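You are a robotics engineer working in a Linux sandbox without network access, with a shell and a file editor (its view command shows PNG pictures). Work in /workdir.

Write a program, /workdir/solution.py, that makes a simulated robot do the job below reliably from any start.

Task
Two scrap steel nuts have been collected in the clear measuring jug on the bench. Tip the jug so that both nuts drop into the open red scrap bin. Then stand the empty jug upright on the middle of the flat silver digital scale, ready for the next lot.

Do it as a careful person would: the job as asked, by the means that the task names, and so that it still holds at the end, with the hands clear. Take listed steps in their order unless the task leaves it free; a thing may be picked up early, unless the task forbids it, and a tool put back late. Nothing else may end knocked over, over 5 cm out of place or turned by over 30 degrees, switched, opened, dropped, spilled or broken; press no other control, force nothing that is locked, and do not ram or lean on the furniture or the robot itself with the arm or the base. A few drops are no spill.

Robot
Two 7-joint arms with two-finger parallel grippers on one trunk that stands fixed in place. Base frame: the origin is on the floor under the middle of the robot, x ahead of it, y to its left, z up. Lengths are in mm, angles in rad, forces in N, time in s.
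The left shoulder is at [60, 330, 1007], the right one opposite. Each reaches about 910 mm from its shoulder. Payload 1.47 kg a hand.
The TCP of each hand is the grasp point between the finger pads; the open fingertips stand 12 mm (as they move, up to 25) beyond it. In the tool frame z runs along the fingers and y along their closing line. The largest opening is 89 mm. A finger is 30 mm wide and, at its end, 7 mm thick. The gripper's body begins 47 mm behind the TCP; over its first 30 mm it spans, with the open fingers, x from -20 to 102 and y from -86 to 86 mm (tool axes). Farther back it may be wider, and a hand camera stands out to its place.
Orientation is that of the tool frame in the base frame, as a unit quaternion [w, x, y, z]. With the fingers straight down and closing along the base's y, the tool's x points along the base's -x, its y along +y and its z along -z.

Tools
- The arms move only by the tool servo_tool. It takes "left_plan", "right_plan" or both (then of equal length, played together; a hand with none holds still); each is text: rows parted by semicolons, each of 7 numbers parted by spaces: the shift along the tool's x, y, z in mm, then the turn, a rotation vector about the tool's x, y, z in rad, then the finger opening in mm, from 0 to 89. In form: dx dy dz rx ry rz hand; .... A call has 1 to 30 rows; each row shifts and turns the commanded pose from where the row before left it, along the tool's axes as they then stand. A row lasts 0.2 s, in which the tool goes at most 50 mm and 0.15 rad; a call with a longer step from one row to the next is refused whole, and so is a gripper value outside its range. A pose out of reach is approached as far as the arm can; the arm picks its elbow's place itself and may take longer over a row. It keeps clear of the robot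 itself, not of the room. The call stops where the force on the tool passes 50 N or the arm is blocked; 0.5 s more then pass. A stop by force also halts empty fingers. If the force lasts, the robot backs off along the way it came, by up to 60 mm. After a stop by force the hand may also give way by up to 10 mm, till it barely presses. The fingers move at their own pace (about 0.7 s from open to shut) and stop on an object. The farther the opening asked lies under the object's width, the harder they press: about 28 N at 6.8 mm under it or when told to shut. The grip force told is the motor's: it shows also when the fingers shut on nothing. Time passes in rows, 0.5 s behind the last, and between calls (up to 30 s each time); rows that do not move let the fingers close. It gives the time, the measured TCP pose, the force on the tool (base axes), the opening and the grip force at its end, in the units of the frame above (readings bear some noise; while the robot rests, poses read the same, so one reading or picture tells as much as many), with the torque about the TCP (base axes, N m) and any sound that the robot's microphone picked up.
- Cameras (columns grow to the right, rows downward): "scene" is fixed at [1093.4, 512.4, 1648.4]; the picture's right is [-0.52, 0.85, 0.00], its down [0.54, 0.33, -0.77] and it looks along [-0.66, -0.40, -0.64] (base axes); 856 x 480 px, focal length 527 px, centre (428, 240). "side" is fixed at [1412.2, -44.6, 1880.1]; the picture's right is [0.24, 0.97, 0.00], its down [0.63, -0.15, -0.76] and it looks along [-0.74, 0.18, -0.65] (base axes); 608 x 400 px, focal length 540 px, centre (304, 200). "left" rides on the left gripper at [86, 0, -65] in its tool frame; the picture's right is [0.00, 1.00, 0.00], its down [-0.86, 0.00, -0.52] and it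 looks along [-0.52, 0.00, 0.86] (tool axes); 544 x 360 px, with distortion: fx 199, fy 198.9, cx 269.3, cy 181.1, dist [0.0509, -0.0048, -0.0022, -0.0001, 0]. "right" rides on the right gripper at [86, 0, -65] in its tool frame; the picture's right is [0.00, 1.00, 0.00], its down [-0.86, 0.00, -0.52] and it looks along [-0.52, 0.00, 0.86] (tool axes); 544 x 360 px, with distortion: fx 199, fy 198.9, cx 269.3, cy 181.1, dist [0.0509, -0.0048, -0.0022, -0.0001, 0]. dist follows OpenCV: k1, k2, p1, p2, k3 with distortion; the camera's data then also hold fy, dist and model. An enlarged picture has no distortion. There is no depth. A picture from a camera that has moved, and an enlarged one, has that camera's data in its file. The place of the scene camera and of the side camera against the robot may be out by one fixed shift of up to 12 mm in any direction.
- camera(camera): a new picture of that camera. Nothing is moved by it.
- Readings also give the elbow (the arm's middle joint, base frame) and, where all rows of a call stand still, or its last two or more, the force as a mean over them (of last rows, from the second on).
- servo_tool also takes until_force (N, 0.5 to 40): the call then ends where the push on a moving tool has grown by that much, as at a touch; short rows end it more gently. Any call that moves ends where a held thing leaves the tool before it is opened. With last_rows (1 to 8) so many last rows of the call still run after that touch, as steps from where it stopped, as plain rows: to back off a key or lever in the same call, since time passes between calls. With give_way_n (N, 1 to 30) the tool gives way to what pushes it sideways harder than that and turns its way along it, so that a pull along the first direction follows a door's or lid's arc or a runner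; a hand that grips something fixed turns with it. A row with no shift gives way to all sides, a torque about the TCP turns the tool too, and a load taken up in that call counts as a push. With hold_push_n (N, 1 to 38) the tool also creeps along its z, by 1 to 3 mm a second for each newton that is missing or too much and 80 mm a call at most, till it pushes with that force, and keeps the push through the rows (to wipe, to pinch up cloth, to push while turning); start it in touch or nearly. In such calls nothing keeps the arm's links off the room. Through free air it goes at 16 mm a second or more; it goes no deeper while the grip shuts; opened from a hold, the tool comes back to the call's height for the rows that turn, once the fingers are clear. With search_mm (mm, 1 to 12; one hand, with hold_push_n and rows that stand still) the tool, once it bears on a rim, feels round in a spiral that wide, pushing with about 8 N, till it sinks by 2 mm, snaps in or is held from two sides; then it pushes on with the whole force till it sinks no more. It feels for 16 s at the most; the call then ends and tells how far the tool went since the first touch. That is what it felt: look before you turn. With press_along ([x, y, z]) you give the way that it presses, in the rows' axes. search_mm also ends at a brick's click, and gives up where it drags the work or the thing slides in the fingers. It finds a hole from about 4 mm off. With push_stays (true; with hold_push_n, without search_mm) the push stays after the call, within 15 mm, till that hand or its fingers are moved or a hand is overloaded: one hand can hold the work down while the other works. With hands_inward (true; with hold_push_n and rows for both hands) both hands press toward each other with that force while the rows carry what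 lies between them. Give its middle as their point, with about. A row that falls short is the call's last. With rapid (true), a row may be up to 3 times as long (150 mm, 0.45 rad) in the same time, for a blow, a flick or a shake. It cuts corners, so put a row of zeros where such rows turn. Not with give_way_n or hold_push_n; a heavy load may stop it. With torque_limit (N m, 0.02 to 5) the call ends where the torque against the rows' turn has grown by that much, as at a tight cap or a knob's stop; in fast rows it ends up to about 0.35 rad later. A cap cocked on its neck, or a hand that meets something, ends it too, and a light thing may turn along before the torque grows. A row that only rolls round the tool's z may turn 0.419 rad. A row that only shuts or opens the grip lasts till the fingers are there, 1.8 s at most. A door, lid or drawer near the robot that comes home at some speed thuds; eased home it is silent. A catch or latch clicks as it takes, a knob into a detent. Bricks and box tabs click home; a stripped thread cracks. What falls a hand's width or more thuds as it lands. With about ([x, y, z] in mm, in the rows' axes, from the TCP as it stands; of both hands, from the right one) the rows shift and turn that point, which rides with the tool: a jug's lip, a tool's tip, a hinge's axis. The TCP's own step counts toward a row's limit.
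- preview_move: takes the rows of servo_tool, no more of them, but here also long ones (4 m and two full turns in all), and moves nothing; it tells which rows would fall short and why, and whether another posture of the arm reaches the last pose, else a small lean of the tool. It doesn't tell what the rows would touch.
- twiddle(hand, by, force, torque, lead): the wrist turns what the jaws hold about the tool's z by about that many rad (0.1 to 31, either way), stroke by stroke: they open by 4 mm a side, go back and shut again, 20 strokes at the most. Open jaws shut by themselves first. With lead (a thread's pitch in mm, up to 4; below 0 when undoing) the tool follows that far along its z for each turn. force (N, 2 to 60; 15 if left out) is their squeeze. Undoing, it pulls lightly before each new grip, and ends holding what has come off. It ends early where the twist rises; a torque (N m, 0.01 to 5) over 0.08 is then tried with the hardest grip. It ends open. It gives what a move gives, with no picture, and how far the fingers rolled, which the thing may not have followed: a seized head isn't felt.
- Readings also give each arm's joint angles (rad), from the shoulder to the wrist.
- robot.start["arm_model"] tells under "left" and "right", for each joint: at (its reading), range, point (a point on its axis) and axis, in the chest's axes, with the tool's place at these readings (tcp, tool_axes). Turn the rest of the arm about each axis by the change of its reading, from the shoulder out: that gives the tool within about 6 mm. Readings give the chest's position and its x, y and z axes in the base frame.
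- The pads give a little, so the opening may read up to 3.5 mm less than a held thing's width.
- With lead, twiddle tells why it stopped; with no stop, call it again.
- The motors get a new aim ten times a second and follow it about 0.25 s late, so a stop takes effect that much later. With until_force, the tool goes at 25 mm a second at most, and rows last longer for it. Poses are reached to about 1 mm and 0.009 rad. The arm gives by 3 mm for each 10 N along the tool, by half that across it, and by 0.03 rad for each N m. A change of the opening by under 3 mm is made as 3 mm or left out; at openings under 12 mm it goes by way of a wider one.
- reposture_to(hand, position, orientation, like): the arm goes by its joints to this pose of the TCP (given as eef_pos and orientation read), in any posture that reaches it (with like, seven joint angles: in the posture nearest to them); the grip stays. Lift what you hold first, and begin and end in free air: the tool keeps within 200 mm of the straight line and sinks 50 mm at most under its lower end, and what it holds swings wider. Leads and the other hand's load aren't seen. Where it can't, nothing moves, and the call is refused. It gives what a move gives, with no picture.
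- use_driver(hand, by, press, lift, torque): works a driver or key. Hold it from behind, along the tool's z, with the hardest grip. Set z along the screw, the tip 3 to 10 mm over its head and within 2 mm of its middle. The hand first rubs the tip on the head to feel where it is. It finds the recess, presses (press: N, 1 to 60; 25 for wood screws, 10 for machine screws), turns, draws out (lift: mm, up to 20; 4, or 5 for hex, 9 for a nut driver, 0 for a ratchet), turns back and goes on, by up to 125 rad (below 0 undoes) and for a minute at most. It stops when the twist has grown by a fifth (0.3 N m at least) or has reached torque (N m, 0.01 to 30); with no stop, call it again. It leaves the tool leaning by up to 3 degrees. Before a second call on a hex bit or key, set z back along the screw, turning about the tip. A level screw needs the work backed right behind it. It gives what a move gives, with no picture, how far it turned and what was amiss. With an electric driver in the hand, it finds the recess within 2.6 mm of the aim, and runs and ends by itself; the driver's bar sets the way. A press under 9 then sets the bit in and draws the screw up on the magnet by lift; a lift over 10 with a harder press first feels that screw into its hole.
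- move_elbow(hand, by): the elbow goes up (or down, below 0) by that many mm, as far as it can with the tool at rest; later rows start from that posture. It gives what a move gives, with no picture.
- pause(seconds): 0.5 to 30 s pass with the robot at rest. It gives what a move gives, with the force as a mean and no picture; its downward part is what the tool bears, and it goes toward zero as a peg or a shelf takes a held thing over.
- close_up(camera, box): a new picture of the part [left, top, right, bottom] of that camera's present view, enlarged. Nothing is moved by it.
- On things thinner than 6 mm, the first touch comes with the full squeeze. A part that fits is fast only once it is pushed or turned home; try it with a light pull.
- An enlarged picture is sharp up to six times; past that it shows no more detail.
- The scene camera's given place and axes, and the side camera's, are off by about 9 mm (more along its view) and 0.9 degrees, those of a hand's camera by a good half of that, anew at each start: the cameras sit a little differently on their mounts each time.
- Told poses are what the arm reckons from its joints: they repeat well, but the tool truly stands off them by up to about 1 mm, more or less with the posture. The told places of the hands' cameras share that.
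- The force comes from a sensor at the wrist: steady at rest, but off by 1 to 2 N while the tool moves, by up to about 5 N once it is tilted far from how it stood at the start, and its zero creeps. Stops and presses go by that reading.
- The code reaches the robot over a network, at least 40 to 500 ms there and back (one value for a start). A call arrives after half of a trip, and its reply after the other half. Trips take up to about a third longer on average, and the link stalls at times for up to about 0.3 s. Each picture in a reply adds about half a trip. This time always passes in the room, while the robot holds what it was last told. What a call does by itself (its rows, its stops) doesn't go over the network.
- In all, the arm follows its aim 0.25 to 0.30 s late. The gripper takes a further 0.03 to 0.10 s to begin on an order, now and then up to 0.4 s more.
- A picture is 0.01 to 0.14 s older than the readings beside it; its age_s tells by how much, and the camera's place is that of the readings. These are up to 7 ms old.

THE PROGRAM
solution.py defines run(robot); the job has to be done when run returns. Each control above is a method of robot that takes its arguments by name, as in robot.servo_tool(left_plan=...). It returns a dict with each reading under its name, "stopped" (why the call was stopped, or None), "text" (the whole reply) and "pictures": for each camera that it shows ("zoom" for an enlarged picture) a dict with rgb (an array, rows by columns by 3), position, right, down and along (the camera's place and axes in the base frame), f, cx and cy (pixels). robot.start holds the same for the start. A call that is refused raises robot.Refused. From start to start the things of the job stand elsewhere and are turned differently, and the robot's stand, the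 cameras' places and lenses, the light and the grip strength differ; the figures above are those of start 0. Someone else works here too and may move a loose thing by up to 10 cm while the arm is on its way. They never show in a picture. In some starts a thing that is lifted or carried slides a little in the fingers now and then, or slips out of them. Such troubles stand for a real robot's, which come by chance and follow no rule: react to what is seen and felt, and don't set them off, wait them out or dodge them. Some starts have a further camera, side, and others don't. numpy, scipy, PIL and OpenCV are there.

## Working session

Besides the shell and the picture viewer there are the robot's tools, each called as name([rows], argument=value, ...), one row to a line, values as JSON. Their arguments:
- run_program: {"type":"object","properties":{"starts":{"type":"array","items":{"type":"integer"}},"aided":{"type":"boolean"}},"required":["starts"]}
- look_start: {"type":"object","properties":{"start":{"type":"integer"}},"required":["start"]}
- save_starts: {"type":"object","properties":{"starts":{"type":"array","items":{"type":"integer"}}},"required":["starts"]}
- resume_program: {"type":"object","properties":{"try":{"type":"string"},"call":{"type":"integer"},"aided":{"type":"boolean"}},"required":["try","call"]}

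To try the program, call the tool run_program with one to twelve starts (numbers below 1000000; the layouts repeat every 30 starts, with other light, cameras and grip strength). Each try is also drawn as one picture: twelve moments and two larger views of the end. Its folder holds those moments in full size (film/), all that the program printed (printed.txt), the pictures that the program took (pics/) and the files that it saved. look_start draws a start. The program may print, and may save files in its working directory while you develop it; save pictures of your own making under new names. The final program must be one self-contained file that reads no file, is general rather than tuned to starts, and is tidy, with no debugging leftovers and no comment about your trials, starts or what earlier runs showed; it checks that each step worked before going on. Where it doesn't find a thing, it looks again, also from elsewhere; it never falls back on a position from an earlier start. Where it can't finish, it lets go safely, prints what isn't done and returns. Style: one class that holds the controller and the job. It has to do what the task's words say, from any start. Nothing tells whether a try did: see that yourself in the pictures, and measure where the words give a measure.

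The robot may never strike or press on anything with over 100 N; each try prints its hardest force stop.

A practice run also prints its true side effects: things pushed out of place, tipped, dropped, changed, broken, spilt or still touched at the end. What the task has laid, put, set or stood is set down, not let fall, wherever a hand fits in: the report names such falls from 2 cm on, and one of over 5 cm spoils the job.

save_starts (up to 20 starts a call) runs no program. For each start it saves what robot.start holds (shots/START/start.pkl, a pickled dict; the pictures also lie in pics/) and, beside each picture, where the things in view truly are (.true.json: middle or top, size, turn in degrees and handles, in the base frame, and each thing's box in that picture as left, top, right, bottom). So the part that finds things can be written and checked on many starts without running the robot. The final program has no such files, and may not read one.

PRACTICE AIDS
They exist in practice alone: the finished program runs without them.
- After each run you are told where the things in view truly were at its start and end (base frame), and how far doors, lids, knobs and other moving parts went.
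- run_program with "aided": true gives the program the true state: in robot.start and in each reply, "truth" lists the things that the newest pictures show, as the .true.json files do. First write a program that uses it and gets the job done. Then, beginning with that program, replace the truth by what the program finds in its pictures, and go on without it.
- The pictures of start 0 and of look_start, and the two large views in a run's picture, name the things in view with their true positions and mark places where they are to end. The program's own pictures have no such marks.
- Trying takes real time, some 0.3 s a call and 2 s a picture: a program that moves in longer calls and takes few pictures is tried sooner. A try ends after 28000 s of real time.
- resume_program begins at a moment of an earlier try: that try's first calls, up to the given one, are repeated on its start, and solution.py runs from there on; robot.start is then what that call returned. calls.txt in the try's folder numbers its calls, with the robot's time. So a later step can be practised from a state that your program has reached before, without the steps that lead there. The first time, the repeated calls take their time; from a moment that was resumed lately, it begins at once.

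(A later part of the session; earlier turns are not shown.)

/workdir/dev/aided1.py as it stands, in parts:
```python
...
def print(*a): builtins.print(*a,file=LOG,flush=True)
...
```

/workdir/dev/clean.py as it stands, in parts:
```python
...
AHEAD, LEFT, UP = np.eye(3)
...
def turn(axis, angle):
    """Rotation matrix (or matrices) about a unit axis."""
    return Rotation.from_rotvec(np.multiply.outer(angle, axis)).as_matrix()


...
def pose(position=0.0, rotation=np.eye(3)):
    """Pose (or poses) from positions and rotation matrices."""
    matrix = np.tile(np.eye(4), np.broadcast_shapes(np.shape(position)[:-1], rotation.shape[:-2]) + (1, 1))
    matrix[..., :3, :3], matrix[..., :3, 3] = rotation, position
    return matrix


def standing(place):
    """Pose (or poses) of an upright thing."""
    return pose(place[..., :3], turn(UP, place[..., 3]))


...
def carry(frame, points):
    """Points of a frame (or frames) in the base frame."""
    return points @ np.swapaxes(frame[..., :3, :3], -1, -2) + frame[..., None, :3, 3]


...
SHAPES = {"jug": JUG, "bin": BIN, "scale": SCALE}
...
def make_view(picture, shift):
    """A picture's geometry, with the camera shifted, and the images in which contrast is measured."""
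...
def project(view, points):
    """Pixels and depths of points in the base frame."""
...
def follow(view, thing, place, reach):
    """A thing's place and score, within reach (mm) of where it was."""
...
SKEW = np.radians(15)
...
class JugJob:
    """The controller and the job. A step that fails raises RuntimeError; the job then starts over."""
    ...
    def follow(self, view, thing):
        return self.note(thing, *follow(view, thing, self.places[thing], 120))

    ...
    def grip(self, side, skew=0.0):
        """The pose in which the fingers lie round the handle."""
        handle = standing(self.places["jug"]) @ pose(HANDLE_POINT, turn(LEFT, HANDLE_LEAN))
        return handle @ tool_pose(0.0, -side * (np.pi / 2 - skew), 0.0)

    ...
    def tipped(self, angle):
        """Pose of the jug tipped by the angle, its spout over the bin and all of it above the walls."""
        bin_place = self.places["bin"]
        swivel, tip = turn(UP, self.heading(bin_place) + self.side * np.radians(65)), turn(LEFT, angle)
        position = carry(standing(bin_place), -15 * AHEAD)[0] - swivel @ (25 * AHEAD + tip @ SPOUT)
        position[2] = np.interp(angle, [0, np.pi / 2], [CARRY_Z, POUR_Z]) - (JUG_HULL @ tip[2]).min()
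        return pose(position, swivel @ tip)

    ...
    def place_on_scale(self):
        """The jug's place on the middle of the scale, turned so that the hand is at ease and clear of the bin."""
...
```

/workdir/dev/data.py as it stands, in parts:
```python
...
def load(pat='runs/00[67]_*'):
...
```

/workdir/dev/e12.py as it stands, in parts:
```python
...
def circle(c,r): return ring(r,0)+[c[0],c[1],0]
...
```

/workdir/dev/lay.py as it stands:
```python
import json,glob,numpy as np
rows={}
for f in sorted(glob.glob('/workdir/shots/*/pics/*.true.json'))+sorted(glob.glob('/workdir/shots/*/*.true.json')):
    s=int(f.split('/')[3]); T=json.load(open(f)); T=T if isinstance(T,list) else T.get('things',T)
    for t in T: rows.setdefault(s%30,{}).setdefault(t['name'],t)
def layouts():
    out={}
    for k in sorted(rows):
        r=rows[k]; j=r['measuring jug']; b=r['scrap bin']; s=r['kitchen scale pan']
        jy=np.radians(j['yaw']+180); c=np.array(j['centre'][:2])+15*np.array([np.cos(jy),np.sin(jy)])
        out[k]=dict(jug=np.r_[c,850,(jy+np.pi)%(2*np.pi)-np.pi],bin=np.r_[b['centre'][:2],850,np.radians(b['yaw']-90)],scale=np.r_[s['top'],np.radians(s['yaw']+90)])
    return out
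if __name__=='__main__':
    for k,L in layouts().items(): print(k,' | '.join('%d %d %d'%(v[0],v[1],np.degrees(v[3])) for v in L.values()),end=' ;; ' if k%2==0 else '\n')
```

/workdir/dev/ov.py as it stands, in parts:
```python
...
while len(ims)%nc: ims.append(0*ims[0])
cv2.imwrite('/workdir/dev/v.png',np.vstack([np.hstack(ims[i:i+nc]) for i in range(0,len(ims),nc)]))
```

```bash
cd /workdir && cat > dev/e13.py <<'EOF'
import sys,pickle,glob; sys.path.insert(0,'/workdir/dev')
import clean; from clean import *
from lay import layouts
LAY=layouts()
for pat in sys.argv[1:]:
  for run in sorted(glob.glob('/workdir/runs/%s_*'%pat)):
    s=int(run.split('start')[-1]); true=LAY[s%30]['jug']; L=pickle.load(open(run+'/saved.pkl','rb')); out=[]
    for r in L:
        if r['who']=='take_jug/look': break
        if not ('approach' in r['who'] or 'look_closer' in r['who'] and 'overlook' in r['who']): continue
        v=make_view(list(r['pictures'].values())[0],np.zeros(3)); p,sc=follow(v,'jug',true,24)
        out.append('%5.1f %5.1f %5.1f'%tuple((p-true)[:3]@r['tool'][:3,:3]))
    print(s,' | '.join(out[:3]))
EOF
python3 dev/e13.py 016 018 019; grep -h 'truth minus' runs/019_start{118,128,105}/log.txt | cut -c35-
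```

```text
116   1.3   3.1  -7.2 |   2.7   2.6  -7.1 |   3.2   3.1  -8.9
117  -1.0   5.7   3.3 |  -0.1   5.7   4.1 |  -0.3   6.1   3.7
118   4.9   0.1  -5.7 |   5.6  -1.4  -6.6 |   5.3  -1.9  -7.5
119   0.4   0.8  -4.6 |   0.3   0.7  -3.6 |   0.0   2.1  -4.3
120  -4.9   2.6  -3.5 |  -4.5   2.6  -3.6 |  -4.6   2.5  -3.9
121   0.5   3.2   4.8 |  -0.0   4.7   5.7 |  -0.2   5.1   5.3
122   0.4   4.2  -3.1 |   0.9   2.8  -0.4 |   1.3   2.5  -0.7
123   3.0   5.0   4.4 |   2.7   4.1   4.7 |   2.1   3.1   4.1
124  -5.0  -5.0   6.3 |  -4.1  -5.3   6.2 |  -4.1  -4.4   6.3
125  -0.9   5.3  14.7 |  -0.5   4.8  14.9 |  -0.5   4.3  13.3
127   2.5  -3.0  -1.8 |   3.2  -1.7  -0.0 |   3.4  -0.7  -1.0
128  -2.2   6.5   2.0 |  -2.9   5.0   0.8 |  -3.5   4.7   0.7
117  -0.5   6.2   2.4 |  -1.5   5.2   4.5 |  -1.5   3.5   6.8
123   2.5   5.3   5.3 |   1.5   2.6   6.8 |   1.5   1.9   7.0
105   0.0  -0.2   0.0 |  -0.5  -1.0  -0.8 |  -0.5  -0.6  -1.4
117  -0.7   5.9   2.8 |  -2.9   4.1   5.4 |  -1.4   3.9   6.2
118   4.7  -0.6  -5.2 |   5.0  -0.3  -2.8 |   5.4  -2.0   1.6
125  -1.0   5.4  13.9 |  -0.0   5.4  15.4 |  -1.7   3.4  18.2
126  -6.3   2.9  -2.0 |  -5.5   0.8   0.5 |  -6.2   2.9  -1.3
128  -2.6   6.2   2.3 |  -3.8   5.8   4.4 |  -3.1   8.6   0.6
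s) [-2.9, -0.4, -2.9] yaw -3 tilt 5
s) [-4.5, 3.3, 2.1] yaw -2 tilt 4
s) [-4.6, 3.4, 2.9] yaw -2 tilt 5
s) [-3.9, 3.1, 2.1] yaw -2 tilt 4
s) [2.4, -2.8, 0.4] yaw 1 tilt 0
s) [1.9, -3.1, 0.4] yaw 2 tilt 3
s) [1.4, -3.9, -0.0] yaw 4 tilt 3
s) [1.5, -4.3, 0.2] yaw 3 tilt 4
s) [2.8, 8.6, 1.0] yaw -2 tilt 0
s) [2.4, 6.1, -0.6] yaw -2 tilt 2
s) [2.9, 4.7, -0.9] yaw -2 tilt 5
s) [2.4, 0.5, 1.3] yaw -5 tilt 1
s) [2.1, 2.6, 0.6] yaw -4 tilt 0
s) [1.9, 2.4, 0.9] yaw -4 tilt 1
```

```bash
cd /workdir && grep -h 'follow scale' runs/019_start118/log.txt | cut -c15-; python3 - <<'EOF'
import sys,pickle,glob; sys.path.insert(0,'/workdir/dev')
from clean import *
from lay import layouts
LAY=layouts(); ims=[]
for s in(117,118,128,105,125):
    L=pickle.load(open('/workdir/runs/019_start%d/saved.pkl'%s,'rb'))
    for th,who,k in(('bin','take_jug/look',1),('scale','stand_jug_on_scale/look',0)):
        R=[r for r in L if r['who']==who]
        if len(R)<=k: continue
        r=R[k]; pic=list(r['pictures'].values())[0]; v=make_view(pic,r['tool'][:3,:3]@r['shift']); im=pic['rgb'][:,:,::-1].copy()
        p,sc=follow(v,th,r['places'][th],120)
        for _,_,(q,_) in SHAPES[th]:
            for x in project(v,carry(standing(p),q))[0]: cv2.circle(im,tuple(np.int32(x+.5).tolist()),1,(0,255,0),-1)
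        cv2.putText(im,'%d %.2f %s'%(s,sc,(p-LAY[s%30][th])[:2].round()),(4,14),0,0.5,(0,255,255),1); ims.append(im)
while len(ims)%3: ims.append(0*ims[0])
cv2.imwrite('/workdir/dev/v.png',np.vstack([np.hstack(ims[i:i+3]) for i in range(0,len(ims),3)]))
EOF
```

```text
scale [661.0, 42.5, 868.0] 0 sc 0.85
scale [624.5, 42.0, 868.0] -180 sc 0.71
scale [661.0, 42.0, 868.0] -0 sc 0.83
scale [625.0, 41.5, 868.0] -180 sc 0.69
scale [651.0, 45.5, 868.0] 0 sc 0.15
scale [651.0, 45.5, 868.0] 1 sc 0.15
scale [651.0, 46.5, 868.0] 1 sc 0.15
scale [661.0, 43.0, 868.0] 0 sc 0.83
scale [624.5, 42.5, 868.0] -180 sc 0.71
scale [661.0, 43.0, 868.0] -0 sc 0.83
scale [636.5, 42.0, 868.0] -180 sc 0.43
scale [650.0, 47.0, 868.0] 1 sc 0.17
scale [650.0, 46.0, 868.0] 1 sc 0.17
scale [655.0, 45.0, 868.0] 1 sc 0.72
```

View /workdir/dev/v.png

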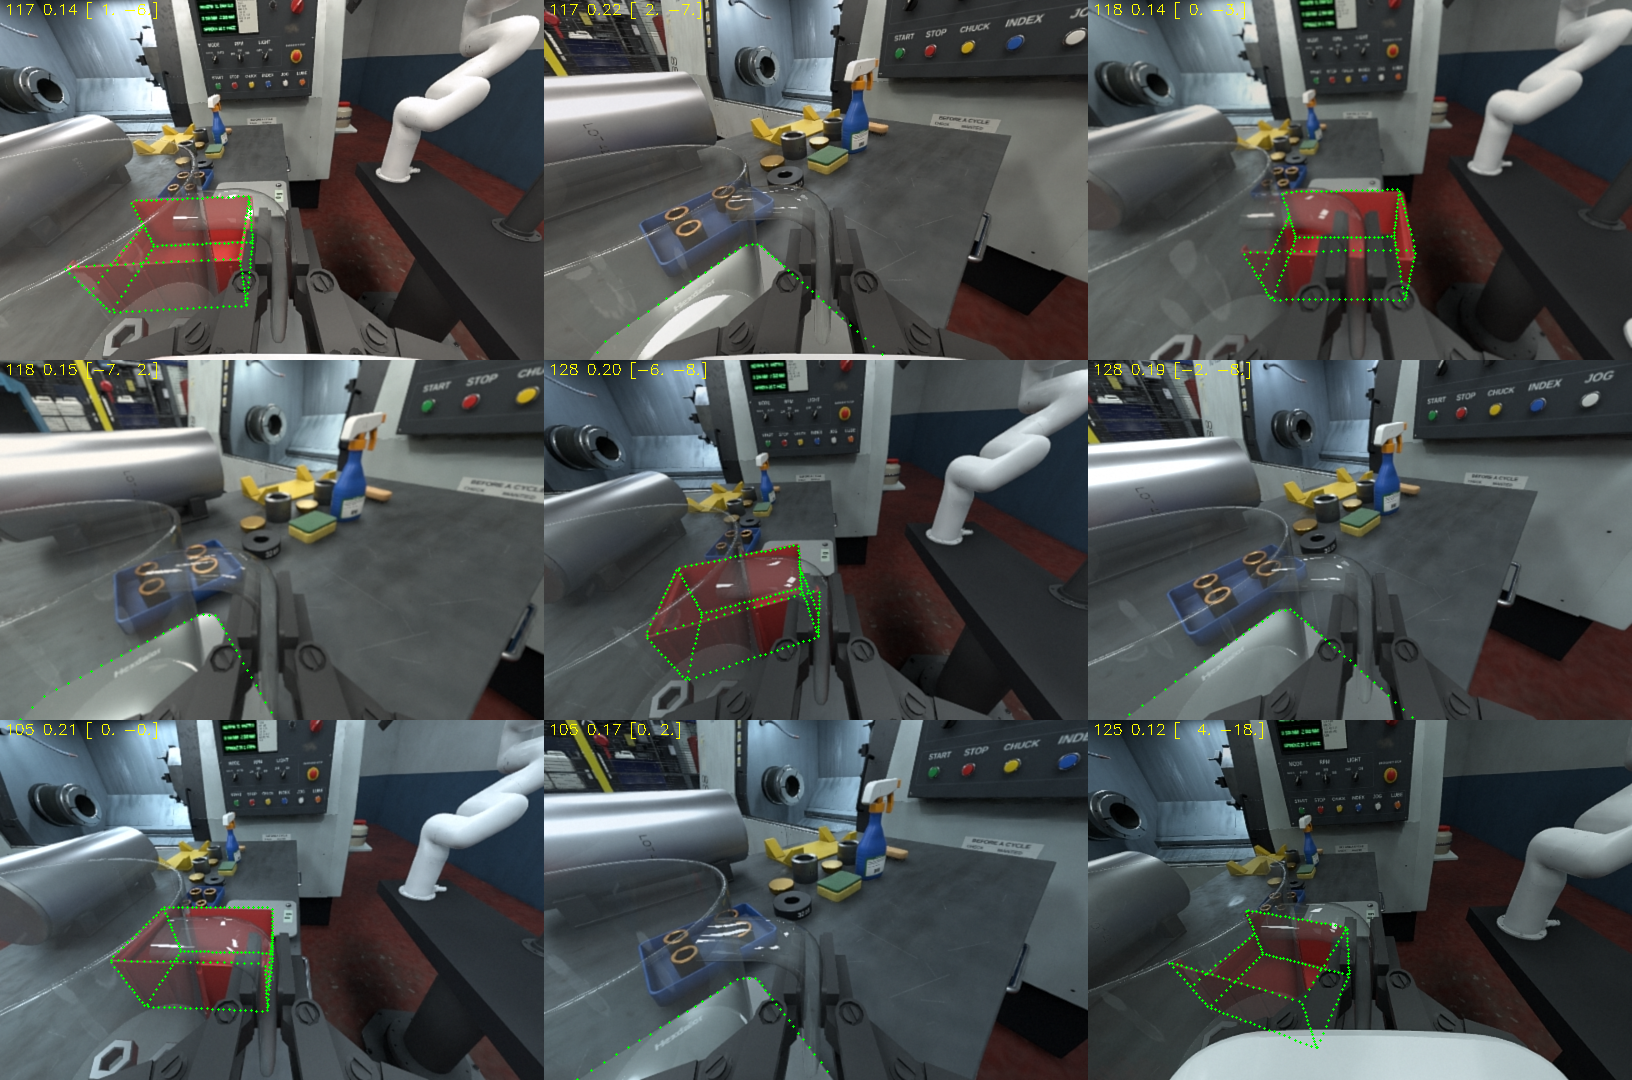

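```bash
cd /workdir && cat > dev/arm.py <<'EOF'
import sys,pickle; sys.path.insert(0,'/workdir/dev')
from clean import *
from scipy.optimize import least_squares
S=pickle.load(open('/workdir/shots/0/start.pkl','rb'))
def fk(hand,q):
    m=S['arm_model'][hand]; T=pose(np.array([0,0,1007.1])); pts=[]
    for a,at,p,ax in zip(q,m['at'],m['point'],m['axis']):
        p=np.array(p); ax=np.array(ax)/np.linalg.norm(ax); pts.append(carry(T,p)[0]); T=T@pose(p,turn(ax,a-at))@pose(-p)
    R=np.array(m['tool_axes']); return T@pose(np.array(m['tcp']),R.T if TR else R),np.array(pts)
TR=True
def ik(hand,G,q0,w=0.3):
    lim=np.array(S['arm_model'][hand]['range'])
    def f(q):
        T,p=fk(hand,q); E=np.linalg.inv(G)@T
        return np.r_[E[:3,3],300*Rotation.from_matrix(E[:3,:3]).as_rotvec(),3*q[2]]
    r=least_squares(f,np.clip(q0,lim[:,0]+.01,lim[:,1]-.01),bounds=lim.T); return r.x,np.linalg.norm(r.fun[:6])
if __name__=='__main__':
    from lay import layouts
    LAY=layouts()
    class R: start=S
    for k,hand in((15,'left'),(5,'left'),(17,'left'),(28,'left'),(16,'left'),(6,'right')):
        j=JugJob(R); j.hand=hand; j.places=dict(LAY[k]); G=j.grip(1); j.held=np.linalg.inv(G)@standing(j.places['jug']); H=np.linalg.inv(j.held)
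        st=[('top',pose(110*UP)@j.grip(1,SKEW)@pose([0,0,-75])),('grip',G),('t0',j.tipped(0.)@H),('t60',j.tipped(1.)@H),('t135',j.tipped(2.35)@H),('t60',j.tipped(1.)@H),('set',standing(j.place_on_scale())@H)]
        q=np.array([-.5,.3,0,1.3,1.7,1.9,-1.7]); print(k)
        for n,g in st:
            q,e=ik(hand,g,q); p=fk(hand,q)[1]
            if n!='t60': print('  ',n,q.round(1),'err %.0f'%e,'elbow',p[3].round(),'wrist',p[4].round())
EOF
python3 dev/arm.py
```

```text
15
   top [-0.8  0.8 -0.   1.3  1.3  2.1 -2.2] err 0 elbow [ 226.  502. 1184.] wrist [ 461.  747. 1092.]
   grip [-0.6  1.   0.   1.1  1.2  2.1 -2.3] err 0 elbow [ 283.  499. 1110.] wrist [547. 699. 994.]
   t0 [ 0.3  0.1  0.   2.   2.7  0.6 -2.9] err 0 elbow [ 129.  305. 1296.] wrist [ 442.  193. 1184.]
   t135 [-0.1  0.4 -0.   1.6  2.1  0.8  0.1] err 0 elbow [ 211.  342. 1263.] wrist [ 554.  370. 1192.]
   set [ 0.5  0.4 -0.   2.   2.8  0.9 -3. ] err 0 elbow [ 206.  254. 1255.] wrist [ 452.  126. 1039.]
5
   top [-0.4  0.1 -0.   2.2  1.5  1.7 -2.4] err 0 elbow [ 143.  362. 1291.] wrist [ 421.  471. 1106.]
   grip [-0.2  0.5  0.   2.   1.4  1.7 -2.6] err 0 elbow [ 248.  367. 1234.] wrist [ 512.  420. 1008.]
   t0 [ 0.7  0.1  0.   2.   2.7  0.6 -2.8] err 0 elbow [ 131.  271. 1290.] wrist [ 387.   56. 1183.]
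   t135 [0.3 0.4 0.  1.5 2.1 0.7 0.1] err 0 elbow [ 221.  282. 1253.] wrist [ 553.  183. 1191.]
   set [ 0.8  0.7 -0.   1.5  2.7  0.7 -2.9] err 0 elbow [ 222.  157. 1187.] wrist [ 438.  -76. 1037.]
17
   top [-0.4  0.4 -0.   1.8  1.5  1.7 -2.3] err 0 elbow [ 213.  387. 1256.] wrist [ 509.  496. 1101.]
   grip [-0.2  0.8  0.   1.5  1.4  1.7 -2.4] err 0 elbow [ 298.  382. 1178.] wrist [ 594.  447. 1000.]
   t0 [ 0.7  0.1  0.   2.   2.7  0.6 -2.8] err 0 elbow [ 122.  279. 1294.] wrist [ 379.   66. 1183.]
   t135 [ 0.3  0.4 -0.   1.6  2.1  0.7  0.1] err 0 elbow [ 213.  287. 1259.] wrist [ 544.  194. 1191.]
   set [ 1.1  1.8 -2.   0.4  3.1 -0.  -1. ] err 2 elbow [244.  99. 969.] wrist [ 459. -175.  923.]
28
   top [-0.9  0.6 -0.   1.5  1.2  2.1 -2.3] err 0 elbow [ 200.  495. 1212.] wrist [ 415.  749. 1098.]
   grip [-0.7  0.9  0.   1.3  1.1  2.1 -2.4] err 0 elbow [ 260.  497. 1152.] wrist [ 504.  700. 1001.]
   t0 [ 0.5 -0.5  0.   2.6  2.9  0.5 -3. ] err 0 elbow [ -18.  368. 1292.] wrist [ 284.  221. 1187.]
   t135 [-0.2 -0.2 -0.   2.3  2.1  0.9  0. ] err 0 elbow [  62.  330. 1305.] wrist [ 391.  391. 1196.]
   set [ 0.8  0.3 -0.3  2.2  3.1  0.9 -3.1] err 9 elbow [ 166.  235. 1269.] wrist [ 402.  108. 1042.]
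16
   top [-0.5  0.3 -0.   1.9  1.4  1.7 -2.3] err 0 elbow [ 191.  396. 1266.] wrist [ 468.  536. 1103.]
   grip [-0.3  0.7  0.   1.7  1.3  1.8 -2.5] err 0 elbow [ 277.  398. 1199.] wrist [ 556.  486. 1003.]
   t0 [ 0.6  0.4  0.   1.6  2.6  0.5 -2.7] err 0 elbow [ 201.  243. 1254.] wrist [ 494.   64. 1180.]
   t135 [0.2 0.8 0.  1.  1.9 0.6 0.3] err 0 elbow [ 299.  281. 1178.] wrist [ 643.  210. 1175.]
   set [ 0.7  0.7 -0.   1.5  2.7  0.7 -2.9] err 0 elbow [ 236.  176. 1191.] wrist [ 473.  -32. 1038.]
6
   top [ 1.6  1.3 -0.8  0.7  2.3 -1.7 -1.3] err 0 elbow [  91.  -38. 1054.] wrist [ 190.  299. 1036.]
   grip [ 1.4  1.6 -1.4  0.5  3.  -1.7 -1.4] err 29 elbow [149. -47. 979.] wrist [290. 272. 939.]
   t0 [ 0.6  1.3 -0.1 -0.1  2.2 -0.7 -2.1] err 82 elbow [ 309. -167. 1026.] wrist [ 553.   18. 1197.]
   t135 [ 0.8  0.6 -0.   1.2 -2.   0.7 -0.2] err 0 elbow [ 219. -180. 1209.] wrist [ 473.   61. 1182.]
   set [ 0.2  0.5  0.   1.8 -2.8  0.8  3. ] err 0 elbow [ 251. -294. 1232.] wrist [ 539. -239. 1039.]
```

```bash
cd /workdir/dev && wc -l clean.py && sed -n 1,420p clean.py
```

```text
680 clean.py
"""Tips two nuts from a measuring jug into a scrap bin, then stands the jug on the middle of a scale.

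Lengths are in mm and angles in rad. A place is (x, y, z, yaw) in the base frame; a pose is a 4 x 4 matrix.
Things are found by fitting their outlines to the pictures of the hand cameras.
"""
from types import SimpleNamespace

import cv2
import numpy as np
from scipy.spatial.transform import Rotation

AHEAD, LEFT, UP = np.eye(3)


# Geometry

def turn(axis, angle):
    """Rotation matrix (or matrices) about a unit axis."""
    return Rotation.from_rotvec(np.multiply.outer(angle, axis)).as_matrix()


def wrap(angle):
    return (angle + np.pi) % (2 * np.pi) - np.pi


def bearing(vector):
    return np.arctan2(vector[1], vector[0])


def pose(position=0.0, rotation=np.eye(3)):
    """Pose (or poses) from positions and rotation matrices."""
    matrix = np.tile(np.eye(4), np.broadcast_shapes(np.shape(position)[:-1], rotation.shape[:-2]) + (1, 1))
    matrix[..., :3, :3], matrix[..., :3, 3] = rotation, position
    return matrix


def standing(place):
    """Pose (or poses) of an upright thing."""
    return pose(place[..., :3], turn(UP, place[..., 3]))


def tool_pose(position, yaw, pitch):
    """Pose of a hand with its camera on top, pointing along yaw and down by pitch."""
    return pose(position, turn(UP, yaw) @ turn(LEFT, pitch) @ np.column_stack([UP, -LEFT, AHEAD]))


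def carry(frame, points):
    """Points of a frame (or frames) in the base frame."""
    return points @ np.swapaxes(frame[..., :3, :3], -1, -2) + frame[..., None, :3, 3]


def distance(place, other):
    """Distance as seen from above."""
    return np.hypot(*(place - other)[:2])


def gap(points, place, half_size):
    """Distances, as seen from above, from points to the rectangle that a thing covers."""
    local = carry(np.linalg.inv(standing(place)), points)[..., :2]
    return np.linalg.norm(np.maximum(np.abs(local) - half_size, 0), axis=-1)


def grid(*axes):
    return np.stack(np.meshgrid(*axes, indexing="ij"), axis=-1).reshape(-1, len(axes))


def trace(*lines, spacing):
    """Evenly spaced points along polylines, with their tangents."""
    points, tangents = [], []
    for line in map(np.asarray, lines):
        length = np.r_[0, np.cumsum(np.linalg.norm(np.diff(line, axis=0), axis=1))]
        count = max(1, round(length[-1] / spacing))
        at = (np.arange(count) + 0.5) * length[-1] / count
        before, after = (np.column_stack([np.interp(at + d, length, c) for c in line.T]) for d in (-0.5, 0.5))
        points.append((before + after) / 2)
        tangents.append(after - before)
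    return np.vstack(points), np.vstack(tangents)


ROUND = np.linspace(-np.pi, np.pi, 145)


def ring(radius, z):
    return np.column_stack([radius * np.cos(ROUND), radius * np.sin(ROUND), np.full(len(ROUND), z)])


# The things. A shape is a list of (kind of contrast, weight, traced curves) in the thing's own frame.

BENCH_Z = 850.0
PAN_Z = BENCH_Z + 18.0
BENCH_AREA = ((350, 950), (-650, 650))

# The jug: origin at the middle of its foot, x from the handle to the spout.
JUG_HEIGHT, RIM_RADIUS, FOOT_RADIUS = 144.0, 58.8, 50.0
HANDLE_POINT = np.array([-93.0, 0.0, 97.0])
HANDLE_LEAN, HANDLE_WIDTHS = np.radians(-3), (6.0, 17.0)
HANDLE_EDGES = [[(-60, y, 126), (-84, y, 126), (-92, y, 122), (-95, y, 112), (-95, y, 35)] for y in (-10.5, 10.5)]
RIM = ring(RIM_RADIUS + 11.3 * np.exp(-(ROUND / 0.297) ** 2), JUG_HEIGHT)
SPOUT = RIM[len(RIM) // 2]
JUG_HULL = np.vstack([RIM, ring(FOOT_RADIUS, 0)])
JUG = [("line", 1.0, trace(RIM, spacing=4)), ("edge", 0.25, trace(*HANDLE_EDGES, spacing=7)),
       ("edge", 0.25, trace(ring(47, 4), spacing=9))]
PLAIN_RIM = [("line", 1.0, trace(ring(RIM_RADIUS, JUG_HEIGHT), spacing=4))]

# The scale: origin at the middle of its pan, x away from the display.
SCALE_HALF = np.array([110.0, 85.0])
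SCALE_MIDDLE = np.array([-18.0, 0.0, 0.0])
SCALE_OUTLINE = np.array([(-110, -70, 0), (-95, -85, 0), (95, -85, 0), (110, -70, 0), (110, 70, 0),
                          (95, 85, 0), (-95, 85, 0), (-110, 70, 0), (-110, -70, 0)])
DISPLAY = [(-119, -31, 0), (-93, -31, 0), (-93, 31, 0), (-119, 31, 0), (-119, -31, 0)]
TARE_BUTTON = ring(9.5, 0)[::-1] + [-104, -55, 0]
SCALE = [("bright", 1.0, trace(SCALE_OUTLINE + SCALE_MIDDLE, spacing=8)), ("green", 0.15, trace(DISPLAY, spacing=5)),
         ("bright", 0.2, trace(TARE_BUTTON, spacing=3))]

# The bin: origin at the middle of its floor, x toward its low front.
BIN_HALF, BIN_HEIGHT = np.array([117.0, 73.0]), 125.0
BIN_OUTLINE = np.array([(-117, -73, 0), (117, -73, 0), (117, 73, 0), (-117, 73, 0), (-117, -73, 0)])
BIN_FLOOR = BIN_OUTLINE * [0.96, 0.94, 1]
BIN = [("red", 1.0, trace([(112, -73, 125), (-117, -73, 125), (-117, 73, 125), (112, 73, 125)],
                          [(115, -70, 62), (115, 70, 62)], BIN_FLOOR,
                          *zip(BIN_FLOOR[:4], BIN_OUTLINE + BIN_HEIGHT * UP), spacing=10))]

NUTS, NUT_SIZE, NUT_WEIGHT = 2, 27.0, 0.38

SHAPES = {"jug": JUG, "bin": BIN, "scale": SCALE}
# A thing counts as seen from its least score on where it is expected, and from its sure score on anywhere.
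LEAST_SCORE = {"jug": 0.45, "bin": 0.12, "scale": 0.17}
SURE_SCORE = {"jug": 0.6, "bin": 0.19, "scale": 0.42}
LEAST_HELD_SCORE = 0.2
GRAIN = {"line": 0.03, "edge": 0.04, "bright": 0.12, "green": 0.04, "red": 0.2}


# Vision

def make_view(picture, shift):
    """A picture's geometry, with the camera shifted, and the images in which contrast is measured."""
    r, g, b = cv2.split(cv2.GaussianBlur(picture["rgb"].astype(np.float32), (0, 0), 0.7))
    return SimpleNamespace(
        origin=picture["position"] + shift,
        axes=np.column_stack([picture["right"], picture["down"], picture["along"]]),
        focal=np.array([picture["f"], picture.get("fy", picture["f"])]),
        centre=np.array([picture["cx"], picture["cy"]]), dist=picture.get("dist", np.zeros(5)),
        size=np.array(r.shape[::-1]), grey=np.log((r + g + b) / 3 + 20),
        red=np.clip((r - np.maximum(g, b)) / (r + 20), 0, None), green=(2 * g - r - b) / (g + 20))


def project(view, points):
    """Pixels and depths of points in the base frame."""
    local = (points - view.origin) @ view.axes
    depth = np.maximum(local[..., 2], 1.0)
    x, y = (np.clip(local[..., i] / depth, -2, 2) for i in (0, 1))
    k1, k2, p1, p2, k3 = view.dist
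    r2 = x * x + y * y
    radial = 1 + r2 * (k1 + r2 * (k2 + r2 * k3))
    bent = np.stack([x * radial + 2 * p1 * x * y + p2 * (r2 + 2 * x * x),
                     y * radial + 2 * p2 * x * y + p1 * (r2 + 2 * y * y)], axis=-1)
    return view.centre + view.focal * bent, depth


def sample(image, pixels):
    return cv2.remap(image, pixels.astype(np.float32), None, cv2.INTER_LINEAR, borderMode=cv2.BORDER_REPLICATE)


def shown(view, pixels):
    return np.all((pixels > 2) & (pixels < view.size - 3), axis=-1)


def evidence(view, shape, poses, slack):
    """How well the picture bears out the shape at each pose, give or take slack (mm).

    A point of a curve counts for as much as the picture changes more across the curve than along it.
    """
    total = 0.0
    for kind, weight, (points, tangents) in shape:
        pixels, depth = project(view, carry(poses, points))
        along = project(view, carry(poses, points + tangents))[0] - pixels
        width, least = (2.2, 2.0) if kind == "line" else (max(slack, 1.0), 1.3)
        reach = np.maximum(width * view.focal[0] / depth, least)
        along *= (reach / (np.linalg.norm(along, axis=-1) + 1e-9))[..., None]
        across = along[..., ::-1] * [1, -1]
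        image = {"red": view.red, "green": view.green}.get(kind, view.grey)
        inner, outer, ahead, behind = (sample(image, pixels + d) for d in (across, -across, along, -along))
        if kind == "line":
            middle = sample(image, pixels)
            change, clutter = middle - (inner + outer) / 2, np.abs(middle - (ahead + behind) / 2)
            change = np.maximum(change, -0.6 * change)
        else:
            change, clutter = inner - outer, np.abs(ahead - behind)
            change = np.maximum(change, 0) if kind in ("bright", "green") else np.abs(change)
        total += weight * np.mean((change - clutter) / (change + clutter + GRAIN[kind]) * shown(view, pixels), axis=1)
    return total


def fit(view, shape, guess, steps, rounds, span=2):
    """Place and score of a shape after a shrinking grid search around a guess."""
    offsets = grid(*[np.arange(-span, span + 1) * step if step else [0] for step in steps])
    for level in range(rounds):
        tried = guess + offsets / 2 ** level
        scores = evidence(view, shape, standing(tried), steps[0] / 2 ** level)
        guess = tried[np.argmax(scores)]
    return guess, scores.max()


def best(fits):
    return max(fits, key=lambda found: found[1])


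def peaks(image, count, apart):
    """(row, column) of the highest places in an image."""
    image, found = image.copy(), []
    for _ in range(count):
        row, column = np.unravel_index(np.argmax(image), image.shape)
        found.append((row, column))
        cv2.circle(image, (int(column), int(row)), apart, -1e9, -1)
    return found


def top_view(view, image, z, area, margin, cell):
    """The level z as seen from above, with a margin of cells; what of it is shown; the inner cells' points."""
    xs, ys = (np.arange(low - margin * cell, high + margin * cell, cell) for low, high in area)
    ground = np.stack(np.broadcast_arrays(xs[None], ys[:, None], z), axis=-1)
    pixels = project(view, ground)[0]
    return sample(image, pixels), shown(view, pixels), ground[margin:-margin, margin:-margin]


def likely_patches(view, image, z, outline):
    """Places on the bench where a level patch with that outline stands out in the image."""
    cell, margin = 4.0, 40
    top, _, ground = top_view(view, image, z, BENCH_AREA, margin, cell)
    yaws, matches = np.arange(0, np.pi, np.pi / 24), []
    for yaw in yaws:
        stamp = np.zeros((2 * margin + 1, 2 * margin + 1), np.float32)
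        cv2.fillPoly(stamp, [np.int32(np.round((outline @ turn(UP, yaw).T)[:, :2] / cell + margin))], 1)
        matches.append(cv2.matchTemplate(top, stamp - cv2.GaussianBlur(stamp, (0, 0), 4), cv2.TM_CCORR))
    which = np.argmax(matches, axis=0)
    return [np.r_[ground[at], yaws[which[at]] + flip]
            for at in peaks(np.max(matches, axis=0), 4, 6) for flip in (0, np.pi)]


def likely_rims(view, z, area, count):
    """Places where the picture's edges run round a ring of the size of the jug's rim."""
    cell, margin = 1.5, 46
    top, visible, ground = top_view(view, view.grey, z + JUG_HEIGHT, area, margin, cell)
    dy, dx = np.gradient(top)
    xx, yy, xy = (cv2.GaussianBlur(d, (0, 0), 1.3) for d in (dx * dx, dy * dy, dx * dy))
    v, u = np.mgrid[-margin:margin + 1, -margin:margin + 1].astype(np.float32) * cell
    band, angle = np.exp(-((np.hypot(u, v) - RIM_RADIUS) / 2.5) ** 2), np.arctan2(v, u)
    match = sum(cv2.matchTemplate(visible * part / (xx + yy + 1e-4), band * wave(2 * angle), cv2.TM_CCORR)
                for part, wave in ((xx - yy, np.cos), (2 * xy, np.sin)))
    return [np.r_[ground[at][:2], z, 0.0] for at in peaks(match, count, 12)]


def fit_jug(view, guess):
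    """The standing jug from a rough place of its rim, however it is turned."""
    guess, _ = fit(view, PLAIN_RIM, guess, (1.5, 1.5, 3, 0), rounds=2, span=6)
    guess, _ = fit(view, JUG, guess, (0, 0, 0, np.pi / 72), rounds=1, span=72)
    return fit(view, JUG, guess, (1, 1, 2, 0.04), rounds=3)


def search(view, thing):
    """Places anywhere on the bench where a thing may be, the likeliest first."""
    if thing == "jug":
        fits = [fit_jug(view, guess) for guess in likely_rims(view, BENCH_Z, BENCH_AREA, 8)]
    elif thing == "scale":
        fits = [fit(view, SCALE, guess - np.r_[turn(UP, guess[3]) @ SCALE_MIDDLE, 0], (4, 4, 0, 0.04), rounds=4)
                for guess in likely_patches(view, view.grey, PAN_Z, SCALE_OUTLINE)]
    else:
        fits = [fit(view, BIN, guess - [0, 0, 85, 0], (14, 14, 0, 0.14), rounds=5)
                for guess in likely_patches(view, view.red, BENCH_Z + 85, BIN_OUTLINE)]
    return [place for place, _ in sorted(fits, key=lambda found: -found[1])]


def follow(view, thing, place, reach):
    """A thing's place and score, within reach (mm) of where it was."""
    if thing == "jug":
        area = [(middle - reach, middle + reach) for middle in place[:2]]
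        return best(fit_jug(view, guess) for guess in [place, *likely_rims(view, place[2], area, 4)])
    shifts = np.arange(-reach, reach + 1, 8)
    tried = place + grid(shifts, shifts, [0], np.arange(-8, 9) * 0.07)
    likely = np.argsort(-evidence(view, SHAPES[thing], standing(tried), 8))[:6]
    return best(fit(view, SHAPES[thing], tried[i], (4, 4, 0, 0.035), rounds=3) for i in likely)


def frame_box(view, thing, place):
    """The part of the picture, in its own proportions, that shows a thing with some room around it."""
    pixels = project(view, carry(standing(place), np.vstack([points for _, _, (points, _) in SHAPES[thing]])))[0]
    size = view.size * np.clip(np.max(1.4 * np.ptp(pixels, axis=0) / view.size), 0.2, 1.0)
    corner = np.clip((pixels.min(axis=0) + pixels.max(axis=0) - size) / 2, 0, view.size - size)
    return np.r_[corner, corner + size].astype(int).tolist()


def count_nuts(view, place):
    """How many nuts lie in the bin, by the small spots on its floor that are less red than their surroundings."""
    cell = 1.5
    u, v = np.meshgrid(np.arange(-135, 135, cell), np.arange(-90, 90, cell))
    floor = carry(standing(place), np.stack([u, v, np.full_like(u, 10)], axis=-1))
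    red = sample(view.red, project(view, floor)[0])
    dull = np.minimum(*(cv2.morphologyEx(red, cv2.MORPH_BLACKHAT, np.ones(bar)) for bar in ((1, 41), (41, 1))))
    count, labels = cv2.connectedComponents(np.uint8((dull > 0.11) | (red < 0.2)))
    nuts = 0
    for label in range(1, count):
        spot = np.column_stack([u[labels == label], v[labels == label]])
        if len(spot) * cell ** 2 > 80 and np.all(np.abs(spot) < BIN_HALF + 12):
            nuts += 2 if max(cv2.minAreaRect(spot.astype(np.float32))[1]) > 1.4 * NUT_SIZE else 1
    return nuts


# The job

SIDES = {"left": 1, "right": -1}
SHOULDER = np.array([60.0, 330.0, 1007.0])
# Stations of the left hand as (x, y, z, yaw, pitch); the right hand's are their mirror images.
LOOKOUTS = [(400, 200, 1250, 0.0, 0.66), (440, 330, 1330, -0.4, 0.85), (380, 380, 1260, 0.1, 0.66)]
REST = (300, 420, 1330, 0.2, 0.85)
POSTURE = [0.52, -0.88, 0.05, 2.32, -0.5, 0.95, 0.7]  # elbow up, with room for the wrist to roll
CAMERA = np.array([86.0, 0.0, -65.0])  # in the tool frame

# The hand comes from beside the jug and puts one finger between the handle and the wall. It goes in askew
# and with its fingers wide, then squares up with them narrow, which keeps its knuckles off the wall.
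SKEW = np.radians(15)
WIDE, NARROW = 34.0, 19.0
STANDOFF = 75.0
HAND_ROOM = 115.0  # between the hand's axis and the bin
CARRY_Z = BENCH_Z + BIN_HEIGHT + 40.0  # of the jug's foot
CLEAR_Z = BENCH_Z + 250.0  # of the hand
POUR_Z = BENCH_Z + BIN_HEIGHT + 22.0
FULL_TIPS = np.radians([120, 135])
CENTRED = 12.0
ATTEMPTS = 5


class JugJob:
    """The controller and the job. A step that fails raises RuntimeError; the job then starts over."""

    def __init__(self, robot):
        self.robot, self.reading = robot, robot.start
        self.hand = "left"
        self.side = 1  # 1 where the hand comes from the jug's left, -1 from its right
        self.opening = WIDE
        self.camera_shift = {hand: np.zeros(3) for hand in SIDES}  # in the tool's axes
        self.places = {}
        self.held = None  # the jug's pose in the tool frame while it is in the hand
        self.tips_left = list(FULL_TIPS)
        self.emptied = self.on_scale = self.nuts_in_bin = False

    def run(self):
        for _ in range(ATTEMPTS):
            try:
                self.survey()
                self.take_jug()
                if not self.emptied:
                    self.empty_jug()
                self.stand_jug_on_scale()
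                self.check_jug_on_scale()
                self.check_nuts_in_bin()
                break
            except (RuntimeError, self.robot.Refused) as trouble:
                print(f"Trouble: {trouble}")
                if not self.let_go():
                    break
        print("Both nuts lie in the bin." if self.nuts_in_bin else "Not done: the nuts were not both seen in the bin.")
        print("The jug stands on the scale." if self.on_scale else "Not done: the jug is not centred on the scale.")

    # Moving

    def read(self, name, hand=None):
        return self.reading[f"{hand or self.hand}_{name}"]

    def tool(self, hand=None):
        w, x, y, z = self.read("orientation", hand)
        return pose(np.array(self.read("eef_pos", hand)), Rotation.from_quat([x, y, z, w]).as_matrix())

    def heading(self, place, hand=None):
        """The direction from the hand's shoulder to a place."""
        return bearing(place[:3] - SHOULDER * [1, SIDES[hand or self.hand], 1])

    def go_to_station(self, hand, station):
        x, y, z, yaw, pitch = station
        side = SIDES[hand]
        rotation = Rotation.from_matrix(tool_pose(0.0, side * yaw, pitch)[:3, :3])
        self.reading = self.robot.reposture_to(
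            hand=hand, position=[x, side * y, z], orientation=np.roll(rotation.as_quat(), 1).tolist(), like=POSTURE)

    def rows(self, poses, step, swing):
        """Rows for servo_tool that lead through the poses."""
        rows, start = [], self.tool()
        for goal in poses:
            change = np.linalg.inv(start) @ goal
            spin = Rotation.from_matrix(change[:3, :3]).as_rotvec()
            count = int(max(np.linalg.norm(change[:3, 3]) / step, np.linalg.norm(spin) / swing)) + 1
            for i in range(count):
                shift = Rotation.from_rotvec(-spin * i / count).apply(change[:3, 3] / count)
                rows.append(" ".join(f"{value:.4f}" for value in (*shift, *spin / count, self.opening)))
            start = goal
        return rows

    def servo(self, rows, **options):
        """Plays the rows and tells why they were stopped, if they were."""
        for first in range(0, len(rows), 30):
            plan = {f"{self.hand}_plan": ";".join(rows[first:first + 30])}
            self.reading = self.robot.servo_tool(**plan, **options)
            if self.held is not None and self.read("width") < HANDLE_WIDTHS[0]:
                self.held = None
                raise RuntimeError("the jug slipped out of the fingers")
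            if self.reading["stopped"]:
                return self.reading["stopped"]
        return None

    def move(self, *poses, step=32.0, swing=0.1):
        """Moves through the poses and checks that the hand got to the last."""
        stopped = self.servo(self.rows(poses, step, swing))
        if stopped:
            raise RuntimeError(f"the arm was {stopped}")
        miss = np.linalg.inv(self.tool()) @ poses[-1]
        if np.linalg.norm(miss[:3, 3]) > 12 or Rotation.from_matrix(miss[:3, :3]).magnitude() > 0.12:
            raise RuntimeError("the arm could not reach its goal")

    def move_jug(self, *poses, **pace):
        self.move(*(jug @ np.linalg.inv(self.held) for jug in poses), **pace)
```

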